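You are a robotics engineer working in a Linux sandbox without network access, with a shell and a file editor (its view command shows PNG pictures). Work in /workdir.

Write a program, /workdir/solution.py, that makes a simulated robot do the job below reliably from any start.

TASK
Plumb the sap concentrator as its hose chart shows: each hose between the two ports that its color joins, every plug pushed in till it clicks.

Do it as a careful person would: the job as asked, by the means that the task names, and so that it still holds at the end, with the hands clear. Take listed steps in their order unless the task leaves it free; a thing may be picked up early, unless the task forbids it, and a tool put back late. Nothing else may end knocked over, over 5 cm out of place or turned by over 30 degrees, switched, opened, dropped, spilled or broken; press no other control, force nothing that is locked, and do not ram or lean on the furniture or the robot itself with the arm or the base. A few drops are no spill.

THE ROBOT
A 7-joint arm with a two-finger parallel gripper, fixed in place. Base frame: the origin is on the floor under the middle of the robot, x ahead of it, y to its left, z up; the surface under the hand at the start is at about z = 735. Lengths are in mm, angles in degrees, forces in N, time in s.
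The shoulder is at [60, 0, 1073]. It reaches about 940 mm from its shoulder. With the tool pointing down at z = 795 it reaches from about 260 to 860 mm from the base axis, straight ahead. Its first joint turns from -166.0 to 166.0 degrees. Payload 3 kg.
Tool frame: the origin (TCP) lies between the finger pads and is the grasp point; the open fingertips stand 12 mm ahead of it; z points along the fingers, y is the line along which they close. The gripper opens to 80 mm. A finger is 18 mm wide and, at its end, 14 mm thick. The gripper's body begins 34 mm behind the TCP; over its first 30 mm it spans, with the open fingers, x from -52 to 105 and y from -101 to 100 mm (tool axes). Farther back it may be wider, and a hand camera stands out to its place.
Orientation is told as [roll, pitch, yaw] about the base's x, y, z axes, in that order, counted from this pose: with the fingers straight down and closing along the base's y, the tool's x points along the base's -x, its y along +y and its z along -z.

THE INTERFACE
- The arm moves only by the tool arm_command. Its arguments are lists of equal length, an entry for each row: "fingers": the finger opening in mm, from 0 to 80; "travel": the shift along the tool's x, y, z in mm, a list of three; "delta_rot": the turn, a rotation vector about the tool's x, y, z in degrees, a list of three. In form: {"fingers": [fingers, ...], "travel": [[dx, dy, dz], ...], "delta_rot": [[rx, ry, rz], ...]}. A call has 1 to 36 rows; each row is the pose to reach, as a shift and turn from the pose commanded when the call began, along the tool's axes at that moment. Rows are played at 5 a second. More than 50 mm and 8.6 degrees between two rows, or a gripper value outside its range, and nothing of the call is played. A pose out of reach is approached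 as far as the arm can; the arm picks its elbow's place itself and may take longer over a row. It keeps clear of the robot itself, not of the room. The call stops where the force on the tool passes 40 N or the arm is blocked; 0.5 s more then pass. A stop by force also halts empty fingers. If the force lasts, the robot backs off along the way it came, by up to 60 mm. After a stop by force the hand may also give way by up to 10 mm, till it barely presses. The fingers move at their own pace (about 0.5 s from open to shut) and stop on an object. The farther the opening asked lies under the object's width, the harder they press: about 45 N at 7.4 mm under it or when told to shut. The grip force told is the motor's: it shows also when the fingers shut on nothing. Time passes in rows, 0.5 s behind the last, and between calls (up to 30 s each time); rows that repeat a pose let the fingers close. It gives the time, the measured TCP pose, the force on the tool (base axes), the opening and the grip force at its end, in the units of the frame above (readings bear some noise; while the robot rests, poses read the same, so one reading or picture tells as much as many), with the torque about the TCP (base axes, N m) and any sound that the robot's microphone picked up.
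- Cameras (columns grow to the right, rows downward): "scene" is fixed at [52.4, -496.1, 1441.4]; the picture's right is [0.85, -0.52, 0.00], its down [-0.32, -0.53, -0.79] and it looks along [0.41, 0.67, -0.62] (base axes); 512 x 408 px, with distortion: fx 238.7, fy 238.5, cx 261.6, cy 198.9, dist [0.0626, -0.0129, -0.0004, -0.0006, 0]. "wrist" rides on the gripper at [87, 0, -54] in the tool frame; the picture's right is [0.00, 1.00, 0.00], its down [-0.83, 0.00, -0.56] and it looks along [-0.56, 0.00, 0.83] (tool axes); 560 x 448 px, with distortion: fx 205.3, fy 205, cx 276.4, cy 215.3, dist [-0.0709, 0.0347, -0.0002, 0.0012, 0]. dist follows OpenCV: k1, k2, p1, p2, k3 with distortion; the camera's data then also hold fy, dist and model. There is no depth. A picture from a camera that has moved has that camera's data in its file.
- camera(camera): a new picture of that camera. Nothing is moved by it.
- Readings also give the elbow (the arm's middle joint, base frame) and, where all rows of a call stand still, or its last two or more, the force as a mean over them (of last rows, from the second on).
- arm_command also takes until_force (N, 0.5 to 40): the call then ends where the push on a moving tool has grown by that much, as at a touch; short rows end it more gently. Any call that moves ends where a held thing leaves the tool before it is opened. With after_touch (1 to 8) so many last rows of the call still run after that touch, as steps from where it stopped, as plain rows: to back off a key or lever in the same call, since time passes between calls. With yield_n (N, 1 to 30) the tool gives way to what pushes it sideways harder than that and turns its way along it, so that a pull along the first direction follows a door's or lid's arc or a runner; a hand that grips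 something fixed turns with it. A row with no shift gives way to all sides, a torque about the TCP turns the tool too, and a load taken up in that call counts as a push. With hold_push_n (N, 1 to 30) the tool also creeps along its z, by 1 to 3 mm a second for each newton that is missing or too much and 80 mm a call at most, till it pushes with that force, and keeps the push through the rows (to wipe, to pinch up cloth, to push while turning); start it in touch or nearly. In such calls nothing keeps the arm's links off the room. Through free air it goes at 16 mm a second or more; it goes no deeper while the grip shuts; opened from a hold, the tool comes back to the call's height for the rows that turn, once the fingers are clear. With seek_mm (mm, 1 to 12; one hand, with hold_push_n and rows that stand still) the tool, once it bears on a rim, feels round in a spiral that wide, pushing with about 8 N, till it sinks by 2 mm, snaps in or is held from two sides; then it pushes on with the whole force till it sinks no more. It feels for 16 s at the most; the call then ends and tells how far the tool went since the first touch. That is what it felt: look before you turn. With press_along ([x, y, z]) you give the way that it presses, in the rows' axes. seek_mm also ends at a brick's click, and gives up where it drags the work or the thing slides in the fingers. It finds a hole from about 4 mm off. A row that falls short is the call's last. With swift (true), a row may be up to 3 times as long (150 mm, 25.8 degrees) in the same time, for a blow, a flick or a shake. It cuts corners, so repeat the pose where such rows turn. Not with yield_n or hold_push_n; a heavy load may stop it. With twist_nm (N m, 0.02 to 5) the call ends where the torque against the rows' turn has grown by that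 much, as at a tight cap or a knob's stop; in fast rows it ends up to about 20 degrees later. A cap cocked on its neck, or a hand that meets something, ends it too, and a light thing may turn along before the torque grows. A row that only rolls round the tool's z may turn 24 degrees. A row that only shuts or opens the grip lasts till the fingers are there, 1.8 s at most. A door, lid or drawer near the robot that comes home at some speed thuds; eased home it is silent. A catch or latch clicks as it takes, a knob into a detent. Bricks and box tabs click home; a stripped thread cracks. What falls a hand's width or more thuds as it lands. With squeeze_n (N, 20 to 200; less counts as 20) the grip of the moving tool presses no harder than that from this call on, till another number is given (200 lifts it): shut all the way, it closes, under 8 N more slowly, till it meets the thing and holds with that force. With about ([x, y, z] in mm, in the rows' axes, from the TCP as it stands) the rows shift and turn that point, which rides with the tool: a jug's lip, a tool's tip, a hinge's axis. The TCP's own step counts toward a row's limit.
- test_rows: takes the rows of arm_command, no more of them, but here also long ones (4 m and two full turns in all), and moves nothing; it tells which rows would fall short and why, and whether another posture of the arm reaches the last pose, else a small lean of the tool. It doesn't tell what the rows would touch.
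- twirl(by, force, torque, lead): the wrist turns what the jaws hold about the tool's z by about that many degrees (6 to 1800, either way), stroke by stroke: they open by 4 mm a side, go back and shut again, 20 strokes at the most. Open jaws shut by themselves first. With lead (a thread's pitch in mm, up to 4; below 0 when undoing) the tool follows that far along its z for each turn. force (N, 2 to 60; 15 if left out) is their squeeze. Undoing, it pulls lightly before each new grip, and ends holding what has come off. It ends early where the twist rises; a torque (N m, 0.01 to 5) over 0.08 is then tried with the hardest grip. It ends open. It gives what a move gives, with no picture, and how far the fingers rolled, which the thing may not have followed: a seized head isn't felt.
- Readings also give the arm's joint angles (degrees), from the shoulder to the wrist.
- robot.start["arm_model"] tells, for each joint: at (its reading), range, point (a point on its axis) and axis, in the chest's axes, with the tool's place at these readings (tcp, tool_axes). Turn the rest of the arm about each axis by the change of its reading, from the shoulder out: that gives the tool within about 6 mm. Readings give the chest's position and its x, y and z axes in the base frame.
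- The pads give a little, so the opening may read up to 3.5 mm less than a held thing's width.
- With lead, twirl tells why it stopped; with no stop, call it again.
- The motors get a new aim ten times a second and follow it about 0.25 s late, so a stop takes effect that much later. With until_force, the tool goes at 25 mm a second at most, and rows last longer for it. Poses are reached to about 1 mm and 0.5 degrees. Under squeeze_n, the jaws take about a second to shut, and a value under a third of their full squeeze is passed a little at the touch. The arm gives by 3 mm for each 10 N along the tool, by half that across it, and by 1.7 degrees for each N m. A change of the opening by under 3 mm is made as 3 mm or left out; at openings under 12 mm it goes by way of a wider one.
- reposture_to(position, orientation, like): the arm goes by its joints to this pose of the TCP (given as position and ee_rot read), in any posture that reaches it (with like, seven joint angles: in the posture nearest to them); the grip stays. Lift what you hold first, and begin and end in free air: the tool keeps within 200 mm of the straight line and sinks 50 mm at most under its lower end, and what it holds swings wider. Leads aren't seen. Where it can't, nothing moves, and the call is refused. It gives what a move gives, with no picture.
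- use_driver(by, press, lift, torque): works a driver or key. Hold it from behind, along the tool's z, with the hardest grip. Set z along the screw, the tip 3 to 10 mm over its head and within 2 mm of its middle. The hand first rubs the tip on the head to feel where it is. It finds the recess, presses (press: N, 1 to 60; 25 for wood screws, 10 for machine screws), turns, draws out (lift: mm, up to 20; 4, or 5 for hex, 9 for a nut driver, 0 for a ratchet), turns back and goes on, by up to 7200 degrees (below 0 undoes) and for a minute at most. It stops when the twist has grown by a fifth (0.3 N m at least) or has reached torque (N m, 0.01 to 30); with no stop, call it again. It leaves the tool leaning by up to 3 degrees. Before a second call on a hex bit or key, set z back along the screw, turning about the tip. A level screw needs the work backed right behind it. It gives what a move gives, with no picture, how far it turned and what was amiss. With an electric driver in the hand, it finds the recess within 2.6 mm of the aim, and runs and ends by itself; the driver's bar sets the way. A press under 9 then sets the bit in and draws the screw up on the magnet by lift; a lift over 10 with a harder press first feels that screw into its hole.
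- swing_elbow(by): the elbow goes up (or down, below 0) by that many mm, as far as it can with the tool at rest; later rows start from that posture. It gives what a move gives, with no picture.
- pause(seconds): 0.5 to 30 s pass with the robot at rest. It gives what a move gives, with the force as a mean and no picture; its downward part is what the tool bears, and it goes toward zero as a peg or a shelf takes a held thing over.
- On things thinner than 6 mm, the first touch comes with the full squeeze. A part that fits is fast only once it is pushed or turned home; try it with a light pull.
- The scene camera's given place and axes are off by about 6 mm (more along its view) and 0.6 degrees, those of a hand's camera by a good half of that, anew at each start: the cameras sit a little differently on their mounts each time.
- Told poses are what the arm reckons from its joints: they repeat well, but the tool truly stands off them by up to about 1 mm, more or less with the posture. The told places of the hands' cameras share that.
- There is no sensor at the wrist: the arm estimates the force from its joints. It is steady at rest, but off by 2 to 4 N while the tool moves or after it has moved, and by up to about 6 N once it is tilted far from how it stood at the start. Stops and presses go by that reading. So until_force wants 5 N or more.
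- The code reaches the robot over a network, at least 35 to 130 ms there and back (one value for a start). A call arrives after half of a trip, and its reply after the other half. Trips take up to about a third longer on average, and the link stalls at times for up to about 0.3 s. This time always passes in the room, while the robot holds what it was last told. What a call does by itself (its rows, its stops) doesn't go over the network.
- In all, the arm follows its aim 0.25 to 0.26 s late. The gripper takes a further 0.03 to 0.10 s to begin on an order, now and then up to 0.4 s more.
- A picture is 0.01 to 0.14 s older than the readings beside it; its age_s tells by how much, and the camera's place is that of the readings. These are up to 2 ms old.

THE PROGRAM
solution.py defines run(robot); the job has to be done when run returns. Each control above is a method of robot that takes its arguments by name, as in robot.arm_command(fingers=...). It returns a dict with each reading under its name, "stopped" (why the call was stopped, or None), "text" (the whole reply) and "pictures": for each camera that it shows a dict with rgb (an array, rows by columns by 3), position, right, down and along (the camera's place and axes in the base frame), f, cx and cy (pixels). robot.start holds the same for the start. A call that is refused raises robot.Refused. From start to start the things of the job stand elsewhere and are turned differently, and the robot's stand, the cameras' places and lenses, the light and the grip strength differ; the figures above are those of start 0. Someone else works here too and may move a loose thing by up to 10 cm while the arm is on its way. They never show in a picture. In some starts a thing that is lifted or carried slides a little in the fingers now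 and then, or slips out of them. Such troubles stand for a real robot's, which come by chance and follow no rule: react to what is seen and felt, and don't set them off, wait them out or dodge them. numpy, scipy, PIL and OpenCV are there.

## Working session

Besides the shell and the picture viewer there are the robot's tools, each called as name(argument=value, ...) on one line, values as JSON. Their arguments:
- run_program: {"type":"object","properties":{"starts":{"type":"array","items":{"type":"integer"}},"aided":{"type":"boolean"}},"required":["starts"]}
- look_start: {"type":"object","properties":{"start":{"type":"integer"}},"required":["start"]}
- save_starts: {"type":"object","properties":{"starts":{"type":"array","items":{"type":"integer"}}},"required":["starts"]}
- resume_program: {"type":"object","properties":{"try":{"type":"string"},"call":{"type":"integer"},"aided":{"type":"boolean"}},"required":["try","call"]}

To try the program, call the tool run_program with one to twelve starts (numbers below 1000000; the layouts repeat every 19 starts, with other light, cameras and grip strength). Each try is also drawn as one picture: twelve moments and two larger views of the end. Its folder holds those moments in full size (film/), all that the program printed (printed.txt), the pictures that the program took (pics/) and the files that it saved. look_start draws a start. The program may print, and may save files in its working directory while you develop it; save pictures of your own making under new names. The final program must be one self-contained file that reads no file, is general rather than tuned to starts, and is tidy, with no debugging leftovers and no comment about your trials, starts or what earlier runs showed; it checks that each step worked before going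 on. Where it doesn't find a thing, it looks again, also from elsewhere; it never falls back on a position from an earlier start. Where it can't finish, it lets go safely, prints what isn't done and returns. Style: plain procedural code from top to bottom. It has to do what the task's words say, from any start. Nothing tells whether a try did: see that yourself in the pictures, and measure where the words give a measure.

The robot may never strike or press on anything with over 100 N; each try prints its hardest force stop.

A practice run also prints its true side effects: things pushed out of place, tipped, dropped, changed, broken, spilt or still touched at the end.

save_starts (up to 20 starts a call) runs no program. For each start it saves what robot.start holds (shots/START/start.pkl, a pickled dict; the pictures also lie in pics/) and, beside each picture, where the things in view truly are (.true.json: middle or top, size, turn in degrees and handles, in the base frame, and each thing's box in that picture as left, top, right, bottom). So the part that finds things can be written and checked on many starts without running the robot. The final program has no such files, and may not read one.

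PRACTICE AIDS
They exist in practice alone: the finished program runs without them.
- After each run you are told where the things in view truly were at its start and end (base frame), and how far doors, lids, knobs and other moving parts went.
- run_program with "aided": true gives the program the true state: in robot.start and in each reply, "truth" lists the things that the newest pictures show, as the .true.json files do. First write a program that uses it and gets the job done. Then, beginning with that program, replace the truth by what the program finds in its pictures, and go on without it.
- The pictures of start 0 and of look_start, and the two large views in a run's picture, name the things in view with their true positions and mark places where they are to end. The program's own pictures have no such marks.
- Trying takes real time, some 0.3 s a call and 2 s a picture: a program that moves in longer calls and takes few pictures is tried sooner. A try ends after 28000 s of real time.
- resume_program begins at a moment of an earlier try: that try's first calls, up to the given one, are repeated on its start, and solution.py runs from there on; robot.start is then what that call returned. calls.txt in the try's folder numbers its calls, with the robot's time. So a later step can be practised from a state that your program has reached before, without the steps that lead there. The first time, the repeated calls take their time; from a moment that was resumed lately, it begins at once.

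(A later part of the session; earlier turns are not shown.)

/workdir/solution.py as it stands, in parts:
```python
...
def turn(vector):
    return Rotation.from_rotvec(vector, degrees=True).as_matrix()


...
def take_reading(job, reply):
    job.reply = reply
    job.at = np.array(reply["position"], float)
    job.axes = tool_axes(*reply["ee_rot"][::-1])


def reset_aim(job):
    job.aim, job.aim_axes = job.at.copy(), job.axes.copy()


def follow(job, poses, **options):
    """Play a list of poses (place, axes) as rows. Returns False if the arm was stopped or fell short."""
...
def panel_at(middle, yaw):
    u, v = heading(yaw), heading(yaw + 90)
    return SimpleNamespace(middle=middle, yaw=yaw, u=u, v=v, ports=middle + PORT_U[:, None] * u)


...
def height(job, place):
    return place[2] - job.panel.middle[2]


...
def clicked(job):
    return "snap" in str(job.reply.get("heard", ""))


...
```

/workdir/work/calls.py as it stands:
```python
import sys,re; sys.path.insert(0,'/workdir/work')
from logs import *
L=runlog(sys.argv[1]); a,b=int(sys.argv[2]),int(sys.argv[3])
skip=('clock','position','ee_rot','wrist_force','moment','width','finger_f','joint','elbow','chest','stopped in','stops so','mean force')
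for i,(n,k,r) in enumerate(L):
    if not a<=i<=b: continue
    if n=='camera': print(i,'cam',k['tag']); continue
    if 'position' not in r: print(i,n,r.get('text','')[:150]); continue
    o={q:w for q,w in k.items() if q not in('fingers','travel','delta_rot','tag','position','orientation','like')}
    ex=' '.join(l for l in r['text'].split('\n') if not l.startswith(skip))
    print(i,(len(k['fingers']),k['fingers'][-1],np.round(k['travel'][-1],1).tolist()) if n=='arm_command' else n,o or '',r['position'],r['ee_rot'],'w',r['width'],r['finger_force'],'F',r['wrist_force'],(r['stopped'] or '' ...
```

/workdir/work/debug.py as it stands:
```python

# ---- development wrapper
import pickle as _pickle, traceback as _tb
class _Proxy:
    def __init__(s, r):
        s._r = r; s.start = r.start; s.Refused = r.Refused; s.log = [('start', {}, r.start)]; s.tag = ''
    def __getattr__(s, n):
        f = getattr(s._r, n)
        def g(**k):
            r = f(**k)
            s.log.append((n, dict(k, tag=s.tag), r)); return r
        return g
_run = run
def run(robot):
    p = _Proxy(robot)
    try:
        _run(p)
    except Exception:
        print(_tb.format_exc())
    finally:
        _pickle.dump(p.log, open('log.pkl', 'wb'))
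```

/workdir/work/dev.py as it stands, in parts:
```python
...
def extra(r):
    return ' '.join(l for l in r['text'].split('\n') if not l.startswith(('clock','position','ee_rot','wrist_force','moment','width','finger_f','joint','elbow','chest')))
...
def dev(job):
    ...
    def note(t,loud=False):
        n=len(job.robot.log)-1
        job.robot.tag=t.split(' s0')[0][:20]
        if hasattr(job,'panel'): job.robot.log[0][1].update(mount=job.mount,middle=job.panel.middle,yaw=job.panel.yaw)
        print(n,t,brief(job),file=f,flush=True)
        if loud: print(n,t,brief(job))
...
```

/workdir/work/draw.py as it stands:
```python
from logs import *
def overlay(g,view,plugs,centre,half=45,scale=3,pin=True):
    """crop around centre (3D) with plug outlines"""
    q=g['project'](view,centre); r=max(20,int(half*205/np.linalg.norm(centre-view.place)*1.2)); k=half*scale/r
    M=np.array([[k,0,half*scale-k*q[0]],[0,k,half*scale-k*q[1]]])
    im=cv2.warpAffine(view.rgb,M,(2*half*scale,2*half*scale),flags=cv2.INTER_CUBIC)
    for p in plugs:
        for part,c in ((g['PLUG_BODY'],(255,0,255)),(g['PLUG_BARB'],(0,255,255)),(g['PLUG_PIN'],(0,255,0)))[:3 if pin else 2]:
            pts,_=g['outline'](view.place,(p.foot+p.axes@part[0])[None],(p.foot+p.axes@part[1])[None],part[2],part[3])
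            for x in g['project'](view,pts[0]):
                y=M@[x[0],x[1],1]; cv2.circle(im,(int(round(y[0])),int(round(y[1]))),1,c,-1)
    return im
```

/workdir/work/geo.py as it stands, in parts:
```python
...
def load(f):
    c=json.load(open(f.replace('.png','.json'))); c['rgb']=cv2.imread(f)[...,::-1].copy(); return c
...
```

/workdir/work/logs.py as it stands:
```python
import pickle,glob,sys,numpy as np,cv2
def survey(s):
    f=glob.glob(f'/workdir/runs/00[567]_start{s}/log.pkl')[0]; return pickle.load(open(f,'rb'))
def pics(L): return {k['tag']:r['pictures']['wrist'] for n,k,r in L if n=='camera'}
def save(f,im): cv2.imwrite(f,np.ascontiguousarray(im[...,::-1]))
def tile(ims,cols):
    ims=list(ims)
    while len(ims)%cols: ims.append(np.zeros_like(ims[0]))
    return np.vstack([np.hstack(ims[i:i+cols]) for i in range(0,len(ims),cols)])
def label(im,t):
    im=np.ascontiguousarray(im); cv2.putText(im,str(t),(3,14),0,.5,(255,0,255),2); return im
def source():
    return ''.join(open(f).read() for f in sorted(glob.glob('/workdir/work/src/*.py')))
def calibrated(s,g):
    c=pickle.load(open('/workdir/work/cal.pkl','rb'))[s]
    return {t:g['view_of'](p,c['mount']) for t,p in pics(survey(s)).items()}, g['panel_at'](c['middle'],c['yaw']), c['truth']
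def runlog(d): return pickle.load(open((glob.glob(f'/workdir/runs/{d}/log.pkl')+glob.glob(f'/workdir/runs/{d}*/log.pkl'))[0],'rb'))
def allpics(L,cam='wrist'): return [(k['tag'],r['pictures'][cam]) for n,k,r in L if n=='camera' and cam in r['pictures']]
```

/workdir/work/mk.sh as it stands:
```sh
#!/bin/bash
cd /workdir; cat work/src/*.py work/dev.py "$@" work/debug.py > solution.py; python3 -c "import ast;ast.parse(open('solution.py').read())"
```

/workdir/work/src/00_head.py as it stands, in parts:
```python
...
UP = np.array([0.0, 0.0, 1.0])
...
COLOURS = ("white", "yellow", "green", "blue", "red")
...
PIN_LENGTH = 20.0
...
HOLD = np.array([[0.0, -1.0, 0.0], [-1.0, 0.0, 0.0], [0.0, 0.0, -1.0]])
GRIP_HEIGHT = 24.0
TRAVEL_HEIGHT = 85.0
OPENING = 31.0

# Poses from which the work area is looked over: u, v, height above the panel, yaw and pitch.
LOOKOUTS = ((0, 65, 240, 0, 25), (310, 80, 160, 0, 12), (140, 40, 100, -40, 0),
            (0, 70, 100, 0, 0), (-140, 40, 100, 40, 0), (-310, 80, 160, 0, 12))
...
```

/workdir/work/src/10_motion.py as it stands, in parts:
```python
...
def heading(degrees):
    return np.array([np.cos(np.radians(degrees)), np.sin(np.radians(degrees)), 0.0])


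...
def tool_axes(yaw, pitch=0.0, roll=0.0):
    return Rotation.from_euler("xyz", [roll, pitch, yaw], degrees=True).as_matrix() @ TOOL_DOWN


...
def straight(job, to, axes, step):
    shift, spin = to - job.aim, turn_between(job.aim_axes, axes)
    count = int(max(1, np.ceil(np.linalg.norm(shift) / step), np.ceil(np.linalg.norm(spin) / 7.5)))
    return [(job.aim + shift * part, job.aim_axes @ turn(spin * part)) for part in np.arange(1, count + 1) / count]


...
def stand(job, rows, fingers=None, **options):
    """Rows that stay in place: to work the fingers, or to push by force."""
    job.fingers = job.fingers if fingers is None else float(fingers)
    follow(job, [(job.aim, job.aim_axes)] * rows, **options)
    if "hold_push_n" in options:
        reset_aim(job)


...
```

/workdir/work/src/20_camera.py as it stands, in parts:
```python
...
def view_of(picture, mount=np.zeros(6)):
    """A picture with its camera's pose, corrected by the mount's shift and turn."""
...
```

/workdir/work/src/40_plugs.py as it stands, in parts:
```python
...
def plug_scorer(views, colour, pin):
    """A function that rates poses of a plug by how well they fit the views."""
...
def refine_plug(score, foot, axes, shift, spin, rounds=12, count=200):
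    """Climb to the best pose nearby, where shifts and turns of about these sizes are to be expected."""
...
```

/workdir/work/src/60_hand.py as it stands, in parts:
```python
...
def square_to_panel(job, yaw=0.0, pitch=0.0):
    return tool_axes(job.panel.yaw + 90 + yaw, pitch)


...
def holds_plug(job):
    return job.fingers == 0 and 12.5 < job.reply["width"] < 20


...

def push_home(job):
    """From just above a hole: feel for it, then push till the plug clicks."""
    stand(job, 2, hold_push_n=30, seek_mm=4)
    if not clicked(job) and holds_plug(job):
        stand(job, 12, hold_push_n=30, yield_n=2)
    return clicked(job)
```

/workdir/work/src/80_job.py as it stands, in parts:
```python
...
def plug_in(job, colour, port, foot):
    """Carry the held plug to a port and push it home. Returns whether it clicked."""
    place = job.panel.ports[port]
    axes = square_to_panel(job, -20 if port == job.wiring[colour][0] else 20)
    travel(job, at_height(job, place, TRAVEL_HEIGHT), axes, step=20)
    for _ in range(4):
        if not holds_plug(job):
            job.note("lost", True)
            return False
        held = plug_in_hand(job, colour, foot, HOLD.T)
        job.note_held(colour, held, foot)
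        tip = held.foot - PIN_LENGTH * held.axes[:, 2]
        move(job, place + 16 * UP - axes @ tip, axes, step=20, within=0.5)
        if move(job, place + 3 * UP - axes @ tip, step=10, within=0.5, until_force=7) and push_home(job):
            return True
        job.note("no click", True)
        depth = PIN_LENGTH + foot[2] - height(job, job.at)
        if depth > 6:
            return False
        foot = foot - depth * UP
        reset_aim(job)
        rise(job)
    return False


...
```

View /workdir/runs/013_start30/film.png

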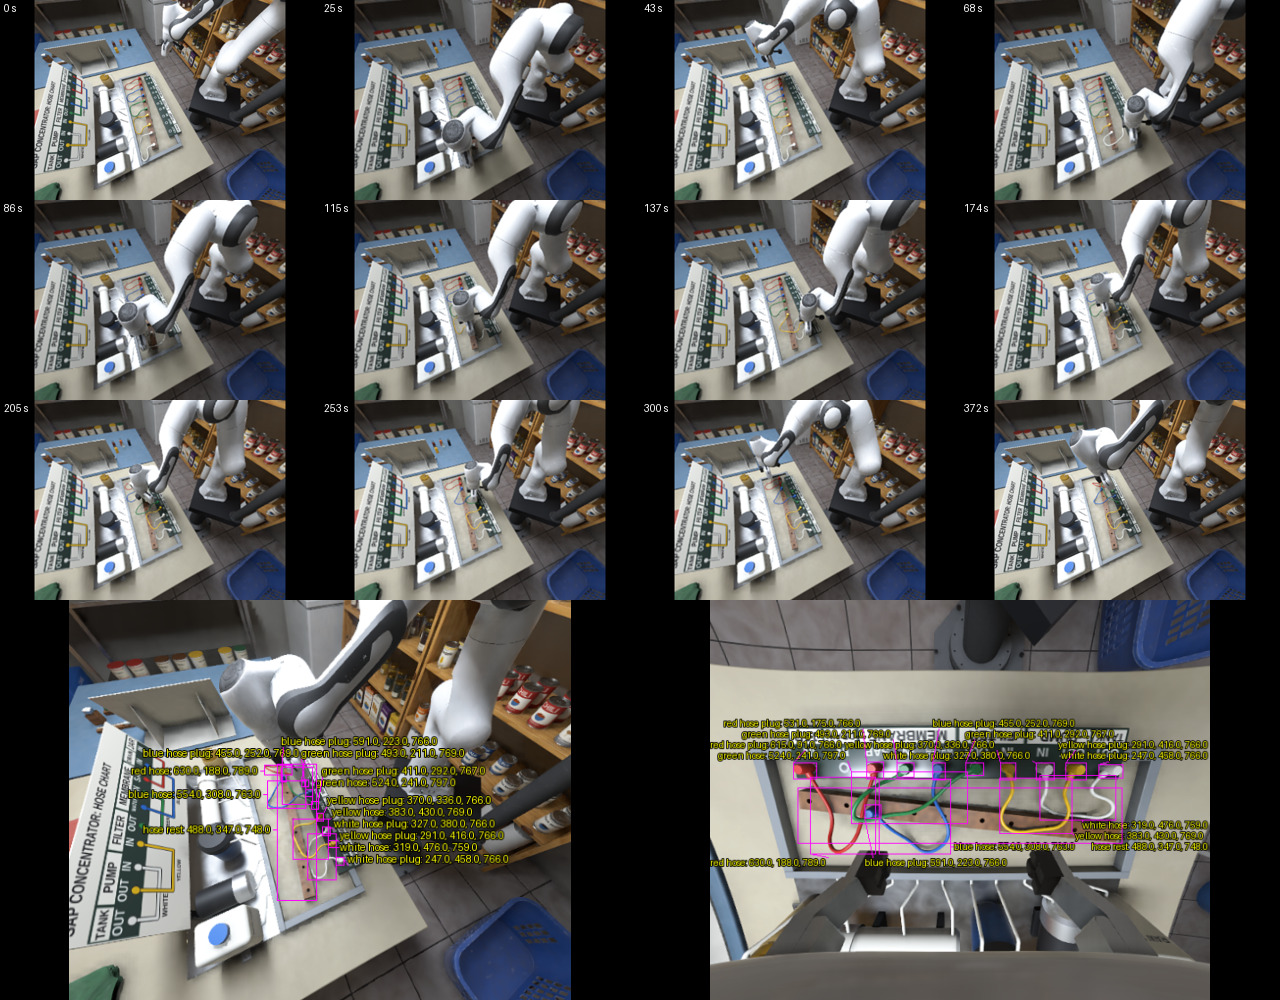

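```bash
cd /workdir; cat > work/shots.py <<'E'
import sys,re; sys.path.insert(0,'/workdir/work')
from logs import *
# run a b cols scale [crop]
L=runlog(sys.argv[1]); a,b=int(sys.argv[2]),int(sys.argv[3]); cols=int(sys.argv[4]); sc=float(sys.argv[5]); cr=list(map(int,sys.argv[6:10])) or [0,340,60,500]
ims=[]
for i,(n,k,r) in enumerate(L):
    if n=='camera' and a<=i<=b:
        p=r['pictures'][k['camera']]['rgb']; c=np.zeros((448,560,3),np.uint8); c[:p.shape[0],:p.shape[1]]=p
        ims.append(label(cv2.resize(c[cr[0]:cr[1],cr[2]:cr[3]],None,fx=sc,fy=sc,interpolation=cv2.INTER_CUBIC if sc>=1 else cv2.INTER_AREA),i))
print(len(ims)); save('/workdir/work/g.png',tile(ims[:60],cols))
E
python3 work/shots.py 013_start30 145 225 3 0.9; python3 work/calls.py 013_start30 171 200 | cut -c1-220
```

```text
16
171 (3, 31.0, [0.0, 0.0, 0.0])  [487.6, 211.0, 784.7] [-0.1, -0.1, 64.5] w 30.4 0.0 F [1.1, 0.1, 0.1]  
172 (3, 31.0, [-0.0, -0.0, -35.0])  [484.7, 209.5, 806.5] [0.6, 0.6, 64.5] w 30.4 0.1 F [1.0, -0.2, -1.8]  
173 (2, 31.0, [-2.4, -1.8, -13.2])  [487.4, 210.8, 819.5] [-0.1, -0.1, 64.5] w 30.4 0.1 F [0.2, -0.8, -1.0]  
174 (3, 31.0, [0.2, -0.0, -26.4])  [487.4, 210.8, 846.2] [-0.1, -0.1, 64.5] w 30.4 0.0 F [-0.2, -0.9, 0.2]  
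175 (6, 31.0, [-153.6, -47.8, -9.6])  [596.3, 328.8, 855.9] [0.0, 0.3, 45.2] w 30.4 0.1 F [0.4, -0.8, -0.9]  
176 cam port 6 True h-0.4
177 (4, 31.0, [76.7, 0.2, 25.0])  [542.6, 274.5, 831.2] [0.0, -0.2, 35.7] w 30.4 0.0 F [0.4, 0.0, -0.6]  
178 cam port 6 True h-0.4
179 (2, 31.0, [-2.1, -1.1, 15.9])  [544.4, 274.8, 814.9] [0.0, -0.2, 36.7] w 30.4 0.0 F [-0.3, -1.1, -0.3]  
180 (3, 31.0, [0.0, 0.0, 30.0]) {'until_force': 9} [544.6, 274.6, 785.6] [0.0, -0.2, 36.7] w 30.4 0.0 F [0.7, 0.3, -0.9]  
181 (4, 0.0, [0.0, 0.0, 0.0])  [544.6, 274.7, 785.6] [0.0, -0.2, 36.7] w 16.4 44.0 F [0.6, 0.8, -1.1]  
182 (4, 0.0, [0.3, -0.2, -26.4]) {'yield_n': 2} [544.6, 273.8, 811.6] [0.0, -0.2, 36.7] w 16.4 44.1 F [0.0, 1.0, -3.4]  
183 (3, 0.0, [-0.1, 0.0, -34.5])  [543.3, 273.2, 844.3] [-0.1, -0.1, 36.9] w 16.4 44.3 F [-2.4, -2.9, -9.4]  
184 (6, 0.0, [90.5, 37.2, -0.3])  [452.5, 250.2, 844.6] [0.4, -0.2, 25.4] w 16.0 44.1 F [9.5, 1.7, -8.8]  
185 (2, 0.0, [2.7, 0.6, -1.5])  [448.3, 249.7, 846.8] [-0.1, 0.0, 24.9] w 16.4 44.1 F [7.5, 2.2, -6.6]  
186 cam pick blue
187 (3, 0.0, [-0.8, 0.3, 24.6])  [448.1, 250.0, 824.7] [-0.1, 0.3, 25.0] w 16.4 44.1 F [1.0, 0.9, 1.8]  
188 (2, 0.0, [-2.2, -0.9, 3.2])  [450.8, 250.2, 821.3] [-0.1, 0.3, 25.0] w 16.4 44.9 F [1.1, 2.0, 1.4]  
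189 (3, 0.0, [0.0, 0.0, 13.0]) {'until_force': 7} [450.1, 250.3, 808.4] [-0.1, 0.3, 25.0] w 16.0 44.1 F [1.4, 0.4, 1.8]  
190 (2, 0.0, [0.0, 0.0, 0.0]) {'hold_push_n': 30, 'seek_mm': 4} [449.9, 250.4, 791.0] [-1.6, 0.4, 24.9] w 16.0 43.9 F [2.1, 1.2, -3.5] stopped in row 2: it sank and bears again, or is held from two sides;  the tool went 
191 (12, 0.0, [0.0, 0.0, 0.0]) {'hold_push_n': 30, 'yield_n': 2} [449.4, 250.5, 789.5] [-1.8, 0.1, 25.1] w 16.0 44.2 F [0.3, 0.5, 22.3]  
192 (3, 31.0, [0.0, 0.0, 0.0])  [450.3, 251.5, 790.7] [-1.9, -0.2, 25.3] w 30.8 0.0 F [0.8, 0.6, 1.8]  
193 (3, 31.0, [0.0, 0.0, -35.0])  [446.9, 249.7, 812.6] [-1.9, 0.8, 25.0] w 31.2 0.2 F [3.2, 1.6, -1.1]  
194 (2, 31.0, [-3.5, 0.9, -13.2])  [449.6, 251.9, 825.6] [-1.8, -0.1, 25.2] w 31.2 0.0 F [3.0, 1.4, -2.1]  
195 (2, 31.0, [0.3, -1.2, -20.4])  [449.9, 251.1, 844.5] [-1.8, -0.2, 25.1] w 31.2 0.0 F [3.7, 1.5, -6.6]  
196 (9, 31.0, [-213.5, -187.7, -3.0])  [600.1, 203.4, 828.2] [0.5, 3.6, 39.8] w 35.9 2.6 F [-6.5, 0.6, -3.2] stopped in row 7: the force on the tool passed its limit at 54 N (the  
197 cam loose blue
198 (4, 31.0, [1.7, -107.8, -3.8])  [602.2, 182.0, 814.5] [1.6, 4.1, 40.3] w 36.3 4.0 F [-8.4, 2.8, -2.3] stopped in row 3: the force on the tool passed its limit at 51 N (the  
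199 cam loose blue
200 (6, 31.0, [-8.9, -89.8, -3.6])  [602.5, 173.5, 804.3] [2.4, 4.7, 41.2] w 37.1 4.5 F [-8.8, 4.0, -0.7] stopped in row 3: the force on the tool passed its limit at 46 N (the  
```

View /workdir/work/g.png

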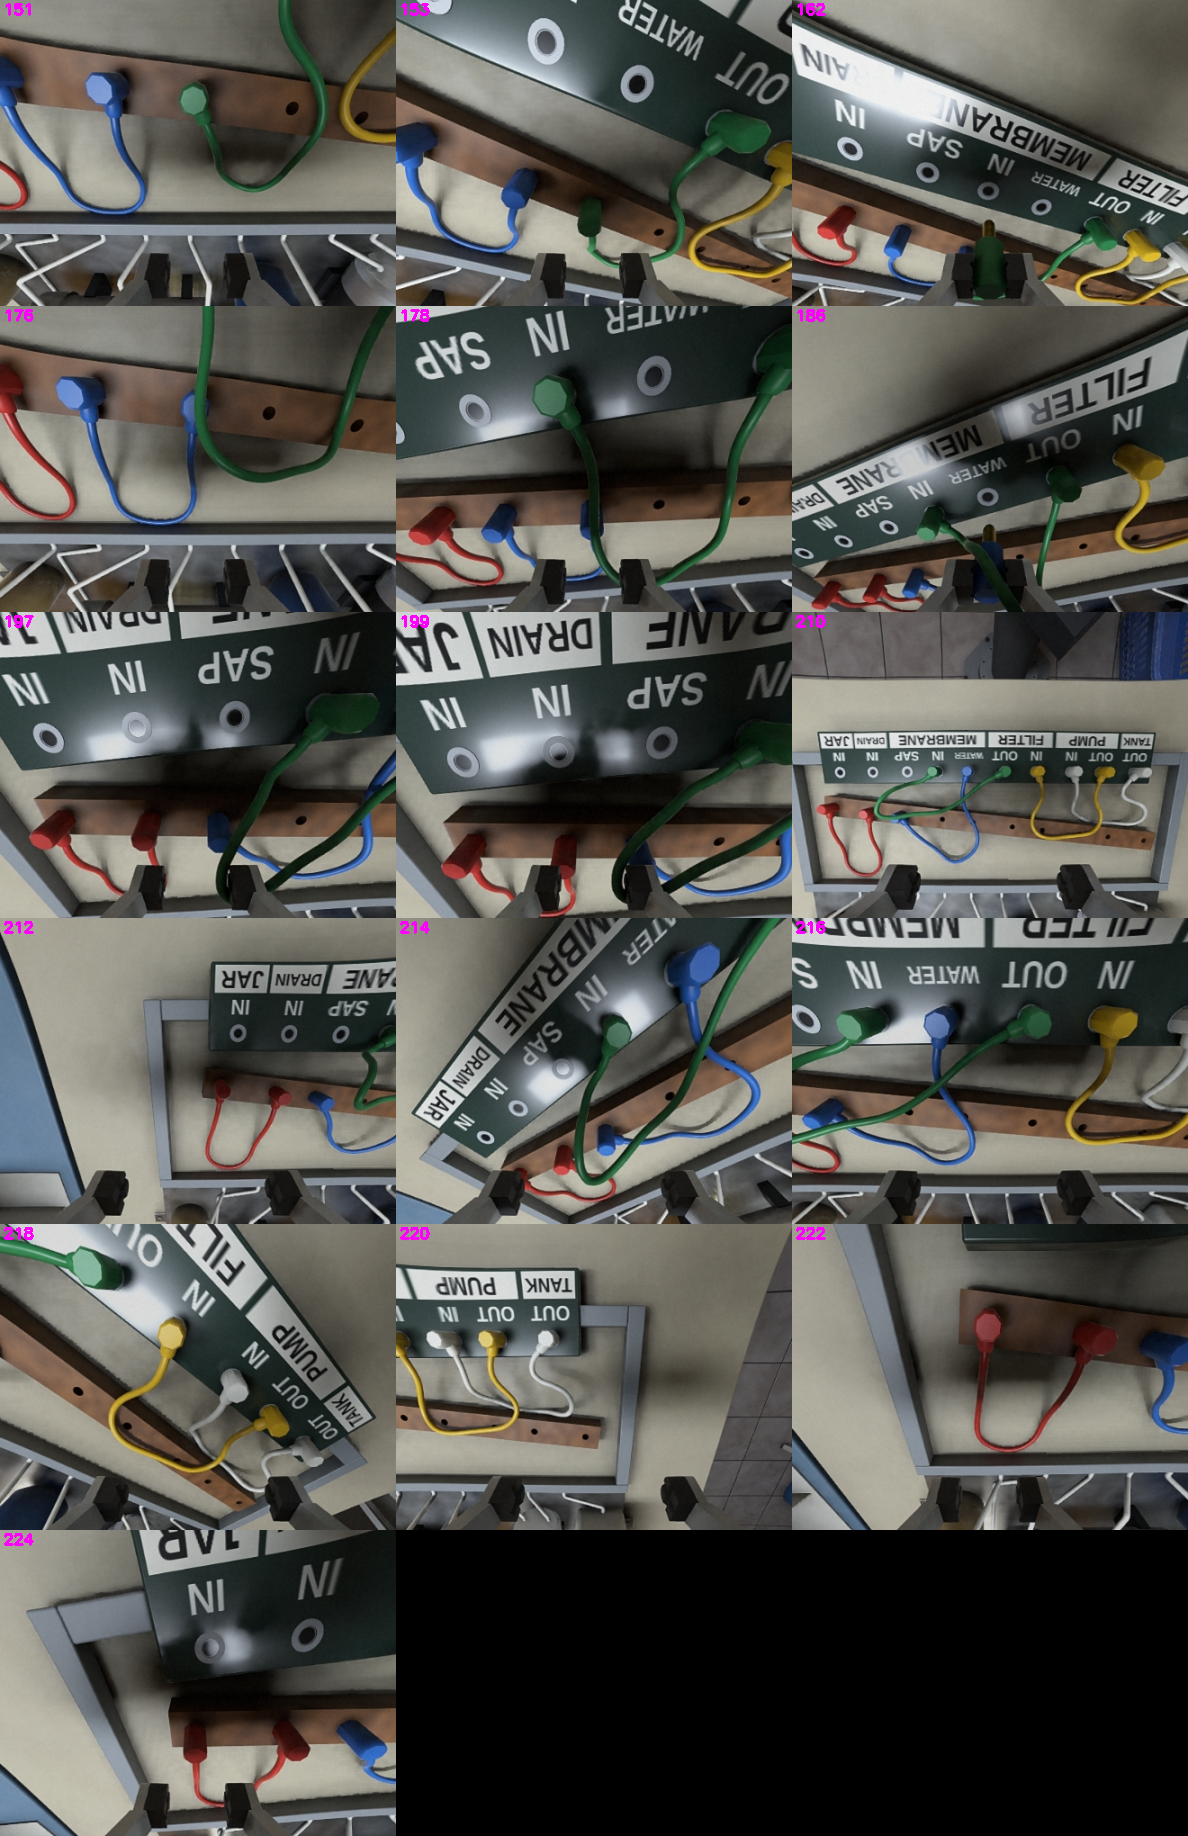

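```bash
cd /workdir; sed -n '255,260p' runs/013_start19/calls.txt | cut -c1-200
cat >> work/dev.py <<'E'
def resumed(robot,run):
    import pickle,glob
    c=pickle.load(open(glob.glob(f'/workdir/runs/{run}/log.pkl')[0],'rb'))[0][1]
    job=SimpleNamespace(robot=robot,mount=c['mount'],panel=panel_at(c['middle'],c['yaw']),fingers=0.0,rest=None,standing=[],connected={})
    dev(job); job.wiring=dict(white=[0,2],yellow=[1,3],green=[4,6],blue=[5,8],red=[7,9])
    if 'position' not in robot.start: robot.start=robot.pause(seconds=0.5)
    take_reading(job,robot.start); reset_aim(job); job.fingers=0.0 if job.reply['finger_force']>10 else float(round(job.reply['width']))
    return job
E
cat > work/e8.py <<'E'
def run(robot):
    job=resumed(robot,'013_start26' if abs(robot.start['position'][1]-385)<10 else '013_start19'); job.note('begin',True)
    base,axes=job.at.copy(),job.axes.copy()
    arm=height(job,job.at)+4
    rows=[]
    for k in range(24):
        a=k*np.pi/4; t=axes@turn([2.0*np.sin(a),2.0*np.cos(a),0])*1
        rows.append((base+arm*(axes[:,2]-t[:,2]),t))
    for i in range(2):
        follow(job,rows+[(base,axes)],hold_push_n=30,yield_n=2); reset_aim(job); job.note('wiggle',True)
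        if clicked(job): break
        base=job.at.copy(); rows=[(base+arm*(axes[:,2]-t[:,2]),t) for _,t in rows]
E
work/mk.sh work/e8.py
```

```text
255 329.9 s arm_command
256 331.2 s arm_command
257 337.2 s arm_command
258 340.2 s arm_command
259 342.4 s arm_command
260 343.6 s arm_command
```

resume_program(try="013_start26", call=147, aided=true)

```text
start 26: the program ran to its end; ended at 205 s after 1 calls; force stops 0; side effects: sap green hose b is still touched; picture: runs/014_start26/film.png
truly, at the start (base frame, mm): white hose middle [402.0, 754.0, 751.0]; white hose plug middle [320.0, 728.0, 766.0], turned -45.0 degrees; yellow hose middle [492.0, 663.0, 751.0]; yellow hose plug middle [410.0, 636.0, 766.0], turned -45.0 degrees; yellow hose plug middle [460.0, 585.0, 766.0], turned -46.0 degrees; green hose middle [582.0, 572.0, 751.0]; green hose plug middle [500.0, 545.0, 766.0], turned -45.0 degrees; green hose plug middle [550.0, 494.0, 766.0], turned -46.0 degrees; blue hose middle [672.0, 481.0, 751.0]; blue hose plug middle [589.0, 454.0, 766.0], turned -45.0 degrees; blue hose plug middle [640.0, 402.0, 766.0], turned -46.0 degrees; red hose middle [762.0, 390.0, 751.0]; red hose plug middle [679.0, 362.0, 766.0], turned -45.0 degrees; red hose plug middle [729.0, 311.0, 766.0], turned -46.0 degrees
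truly, at the end (base frame, mm): white hose middle [382.0, 650.0, 772.0]; white hose plug middle [362.0, 556.0, 766.0], turned -25.0 degrees; yellow hose middle [426.0, 607.0, 770.0]; yellow hose plug middle [406.0, 513.0, 766.0], turned -25.0 degrees; green hose middle [541.0, 488.0, 786.0]; green hose plug middle [446.0, 472.0, 766.0], turned -65.0 degrees; green hose plug middle [526.0, 393.0, 766.0], turned -25.0 degrees; blue hose middle [672.0, 481.0, 751.0]; blue hose plug middle [589.0, 453.0, 766.0], turned -46.0 degrees; blue hose plug middle [639.0, 402.0, 766.0], turned -45.0 degrees; red hose middle [762.0, 390.0, 751.0]; red hose plug middle [678.0, 362.0, 766.0], turned -46.0 degrees; red hose plug middle [729.0, 310.0, 766.0], turned -45.0 degrees; hose rest middle [521.0, 515.0, 748.0], turned -45.0 degrees
0 begin t=199.5 uvh=[86.4 -3.9 35.5] w=16.7 F=[1.7, 0.8, -3.3] stopped in row 2: it sank and bears again, or is held from two sides; the commanded pose is now the measured one mean force: [-2.28, -1.32, 7.16] the tool went since the first touch: [-0.6, -1.4, -2.1] sto
1 wiggle t=205.1 uvh=[84.7 -0.1 21.4] w=16.7 F=[-1.3, -6.5, 30.0]  heard: snap
```

resume_program(try="013_start19", call=257, aided=true)

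```text
start 19: the program ran to its end; ended at 343 s after 1 calls; force stops 2, the hardest at 40 N; side effects: sap red hose a is still touched; picture: runs/015_start19/film.png
truly, at the start (base frame, mm): white hose middle [353.0, 646.0, 751.0]; white hose plug middle [268.0, 616.0, 766.0], turned -46.0 degrees; white hose plug middle [318.0, 563.0, 766.0], turned -48.0 degrees; yellow hose middle [441.0, 553.0, 751.0]; yellow hose plug middle [357.0, 523.0, 766.0], turned -47.0 degrees; yellow hose plug middle [406.0, 471.0, 766.0], turned -47.0 degrees; green hose middle [529.0, 460.0, 751.0]; green hose plug middle [445.0, 430.0, 766.0], turned -47.0 degrees; green hose plug middle [494.0, 378.0, 766.0], turned -47.0 degrees; blue hose middle [617.0, 367.0, 751.0]; blue hose plug middle [533.0, 337.0, 766.0], turned -47.0 degrees; blue hose plug middle [582.0, 285.0, 766.0], turned -47.0 degrees; red hose middle [705.0, 274.0, 751.0]; red hose plug middle [621.0, 244.0, 766.0], turned -47.0 degrees; red hose plug middle [670.0, 192.0, 766.0], turned -47.0 degrees; hose rest middle [466.0, 401.0, 748.0], turned -47.0 degrees
truly, at the end (base frame, mm): white hose middle [346.0, 549.0, 771.0]; white hose plug middle [247.0, 530.0, 766.0], turned -65.0 degrees; white hose plug middle [327.0, 450.0, 766.0], turned -25.0 degrees; yellow hose middle [381.0, 550.0, 762.0]; yellow hose plug middle [291.0, 486.0, 766.0], turned -65.0 degrees; yellow hose plug middle [403.0, 472.0, 767.0], turned -23.0 degrees; green hose middle [510.0, 385.0, 769.0]; green hose plug middle [411.0, 366.0, 766.0], turned -65.0 degrees; green hose plug middle [491.0, 286.0, 766.0], turned -25.0 degrees; blue hose middle [567.0, 322.0, 772.0]; blue hose plug middle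 [455.0, 322.0, 766.0], turned -64.0 degrees; blue hose plug middle [572.0, 204.0, 766.0], turned -21.0 degrees; red hose middle [632.0, 263.0, 773.0]; red hose plug middle [531.0, 246.0, 766.0], turned -65.0 degrees; red hose plug middle [615.0, 162.0, 766.0], turned -25.0 degrees; hose rest middle [464.0, 402.0, 748.0], turned -47.0 degrees
0 begin t=337.2 uvh=[138.4  -2.3  29. ] w=16.6 F=[0.0, 0.0, -0.2] stopped in row 2: it sank and bears again, or is held from two sides; the commanded pose is now the measured one mean force: [-1.81, 1.51, 12.63] the tool went since the first touch: [0.4, 0.5, -8.8] st
1 wiggle t=342.8 uvh=[138.9  -1.3  23.5] w=16.6 F=[-1.4, -1.4, 30.2]  heard: snap stops so far: 2, the hardest at 40 N
```

```bash
cd /workdir; cat > work/a13.py <<'E'
import sys,time,re,glob; sys.path.insert(0,'work')
from draw import *
exec(source())
for r in sys.argv[1:]:
    L=runlog(r); c=L[0][1]; P=panel_at(c['middle'],c['yaw']); N=open(f'runs/{r}/notes.txt').read().split('\n'); col=None; first=False
    for l in N:
        w=l.split()
        if len(w)>2 and w[1]=='pick' and w[2] in COLOURS: col=w[2]; first=True
        if len(w)>2 and w[1]=='held' and first:
            first=False; i=int(w[0]); rep=L[i][2]; prev=L[i-1][2]; at=np.array(prev['position']); ax=tool_axes(*prev['ee_rot'][::-1])
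            score=plug_scorer([view_of(rep['pictures']['wrist'],c['mount'])],col,pin=True)
            f=lambda feet,turned,margin: score(at+feet@ax.T,ax@turned,margin,barb=False)
            t=min([t for t in rep['truth'] if t['name']==col+' hose plug'],key=lambda t:np.linalg.norm(t['centre']-at)); tf=ax.T@(t['centre']-at)+[4.5,0,5]-[0,0,24]
            R=[refine_plug(f,np.array([0,0,24.+z]),HOLD.T,(4,1.5,0),(0.5,2,0),rounds=8) for z in (-5,0,5,10,15)]
            print(r[-2:],i,col[0],np.round(tf),t['tilt'],' '.join(f'{p.score:.2f}/{p.foot[0]:.0f}' for p in R))
E
python3 work/a13.py 013_start25 013_start26 013_start30
```

```text
25 29 w [-3. -1. -0.] 0 0.67/4 0.68/-1 0.66/-6 0.69/-12 0.64/-16
25 52 w [-3. -0. -2.] 0 0.62/3 0.61/-2 0.59/-7 0.61/-12 0.62/-18
25 73 y [-2. -0. -0.] 0 0.50/3 0.63/-0 0.76/-7 0.62/-12 0.61/-15
25 128 y [ 9. -1. -1.] 3 0.61/13 0.72/8 0.63/5 0.58/0 0.57/-4
25 145 g [-1. -1.  0.] 0 0.56/6 0.69/2 0.78/-4 0.68/-9 0.68/-14
25 168 g [-2. -0. -1.] 2 0.51/3 0.57/-1 0.66/-7 0.55/-12 0.54/-17
25 189 b [-2. -1. -0.] 0 0.58/5 0.74/1 0.80/-5 0.67/-10 0.63/-13
25 209 b [-0.  0. -0.] 1 0.65/5 0.74/1 0.84/-4 0.78/-10 0.64/-13
25 232 r [-0. -1. -0.] 0 0.61/5 0.69/1 0.75/-4 0.69/-10 0.67/-15
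25 253 r [-1. -1.  0.] 0 0.59/6 0.71/2 0.73/-4 0.63/-8 0.63/-14
26 30 w [-1. -1.  0.] 0 0.55/4 0.58/-0 0.68/-5 0.69/-9 0.64/-14
26 51 w [-2. -0. -1.] 3 0.61/2 0.62/-3 0.67/-8 0.65/-13 0.63/-17
26 74 y [-0. -1. -0.] 0 0.62/4 0.66/2 0.71/-4 0.70/-7 0.64/-12
26 95 y [ 0. -0. -0.] 1 0.48/4 0.54/0 0.64/-5 0.48/-8 0.45/-11
26 118 g [0. 1. 1.] 1 0.52/6 0.60/1 0.72/-4 0.64/-8 0.67/-13
26 141 g [-1. -0. -0.] 3 0.64/3 0.64/-2 0.65/-7 0.68/-11 0.64/-16
26 163 b [ 1. -1.  1.] 2 0.62/6 0.73/1 0.91/-3 0.88/-8 0.73/-13
26 198 b [-4. -1. 11.] 8 0.46/10 0.60/6 0.72/2 0.79/-2 0.79/-7
26 224 r [-0. -1.  0.] 1 0.60/5 0.66/0 0.76/-5 0.64/-9 0.59/-11
26 247 r [-1. -0. -0.] 2 0.61/4 0.62/-1 0.70/-5 0.58/-10 0.51/-15
30 54 w [-4. -3. -0.] 0 0.57/2 0.55/-2 0.58/-7 0.62/-12 0.58/-17
30 76 w [-3. -1. -0.] 4 0.46/3 0.48/-3 0.50/-7 0.50/-12 0.49/-17
30 97 y [-3. -0. -1.] 0 0.59/3 0.73/-1 0.75/-8 0.55/-12 0.54/-14
30 118 y [-2. -1. -1.] 2 0.39/1 0.41/-1 0.45/-7 0.40/-12 0.41/-17
30 139 g [-1. -1. -1.] 0 0.50/5 0.66/1 0.67/-5 0.57/-9 0.56/-15
30 162 g [-1. -1.  0.] 1 0.53/5 0.64/0 0.63/-5 0.59/-10 0.57/-15
30 186 b [-2. -0.  1.] 1 0.31/6 0.40/2 0.38/-4 0.35/-9 0.29/-13
30 233 r [-1. -1. 16.] 1 0.15/5 0.21/10 0.45/10 0.52/5 0.47/1
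30 258 r [-2. -1. -0.] 3 0.50/4 0.57/-2 0.52/-6 0.53/-12 0.42/-16
```

```bash
cd /workdir; python3 - <<'E'
s=open('work/src/60_hand.py').read()
a=s.index('def push_home')
s=s[:a]+'''def rock_in(job):
    """Push on while circling the plug's top a little, which frees a pin that binds."""
    arm, poses = height(job, job.at) + 4, []
    for tilt in [2.0 * heading(angle) for angle in range(0, 1080, 45)] + [np.zeros(3)]:
        axes = job.axes @ turn(tilt)
        poses.append((job.at + arm * (job.axes[:, 2] - axes[:, 2]), axes))
    follow(job, poses, hold_push_n=30, yield_n=2)
    reset_aim(job)


def push_home(job, foot):
    """From just above a port: feel for the hole, then push till the plug clicks."""
    stand(job, 2, hold_push_n=30, seek_mm=4)
    for harder in (False, False, True):
        if clicked(job) or not holds_plug(job) or pin_depth(job, foot) < 4:
            break
        if harder:
            follow(job, straight(job, job.aim - 18 * UP, job.aim_axes, 1.5))
        else:
            rock_in(job)
    return clicked(job)


def pin_depth(job, foot):
    """How far the held plug's pin reaches below the panel's top."""
    return PIN_LENGTH + foot[2] - height(job, job.at)

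'''
open('work/src/60_hand.py','w').write(s)
s=open('work/src/80_job.py').read()
s=s.replace("axes = square_to_panel(job, -20 if port == job.wiring[colour][0] else 20)","axes = square_to_panel(job, LEAN)")
s=s.replace("place + 16 * UP","place + 20 * UP").replace("push_home(job):","push_home(job, foot):").replace("depth = PIN_LENGTH + foot[2] - height(job, job.at)","depth = pin_depth(job, foot)")
open('work/src/80_job.py','w').write(s)
s=open('work/src/00_head.py').read()
s=s.replace("GRIP_HEIGHT = 24.0","GRIP_HEIGHT = 21.0").replace("OPENING = 31.0\n","OPENING = 31.0\n# Hoses leave their ports slanting toward the slots already emptied, off the plugs still to be taken.\nLEAN = 38.0\n")
open('work/src/00_head.py','w').write(s)
E
work/mk.sh
```

```text
(no output)
```

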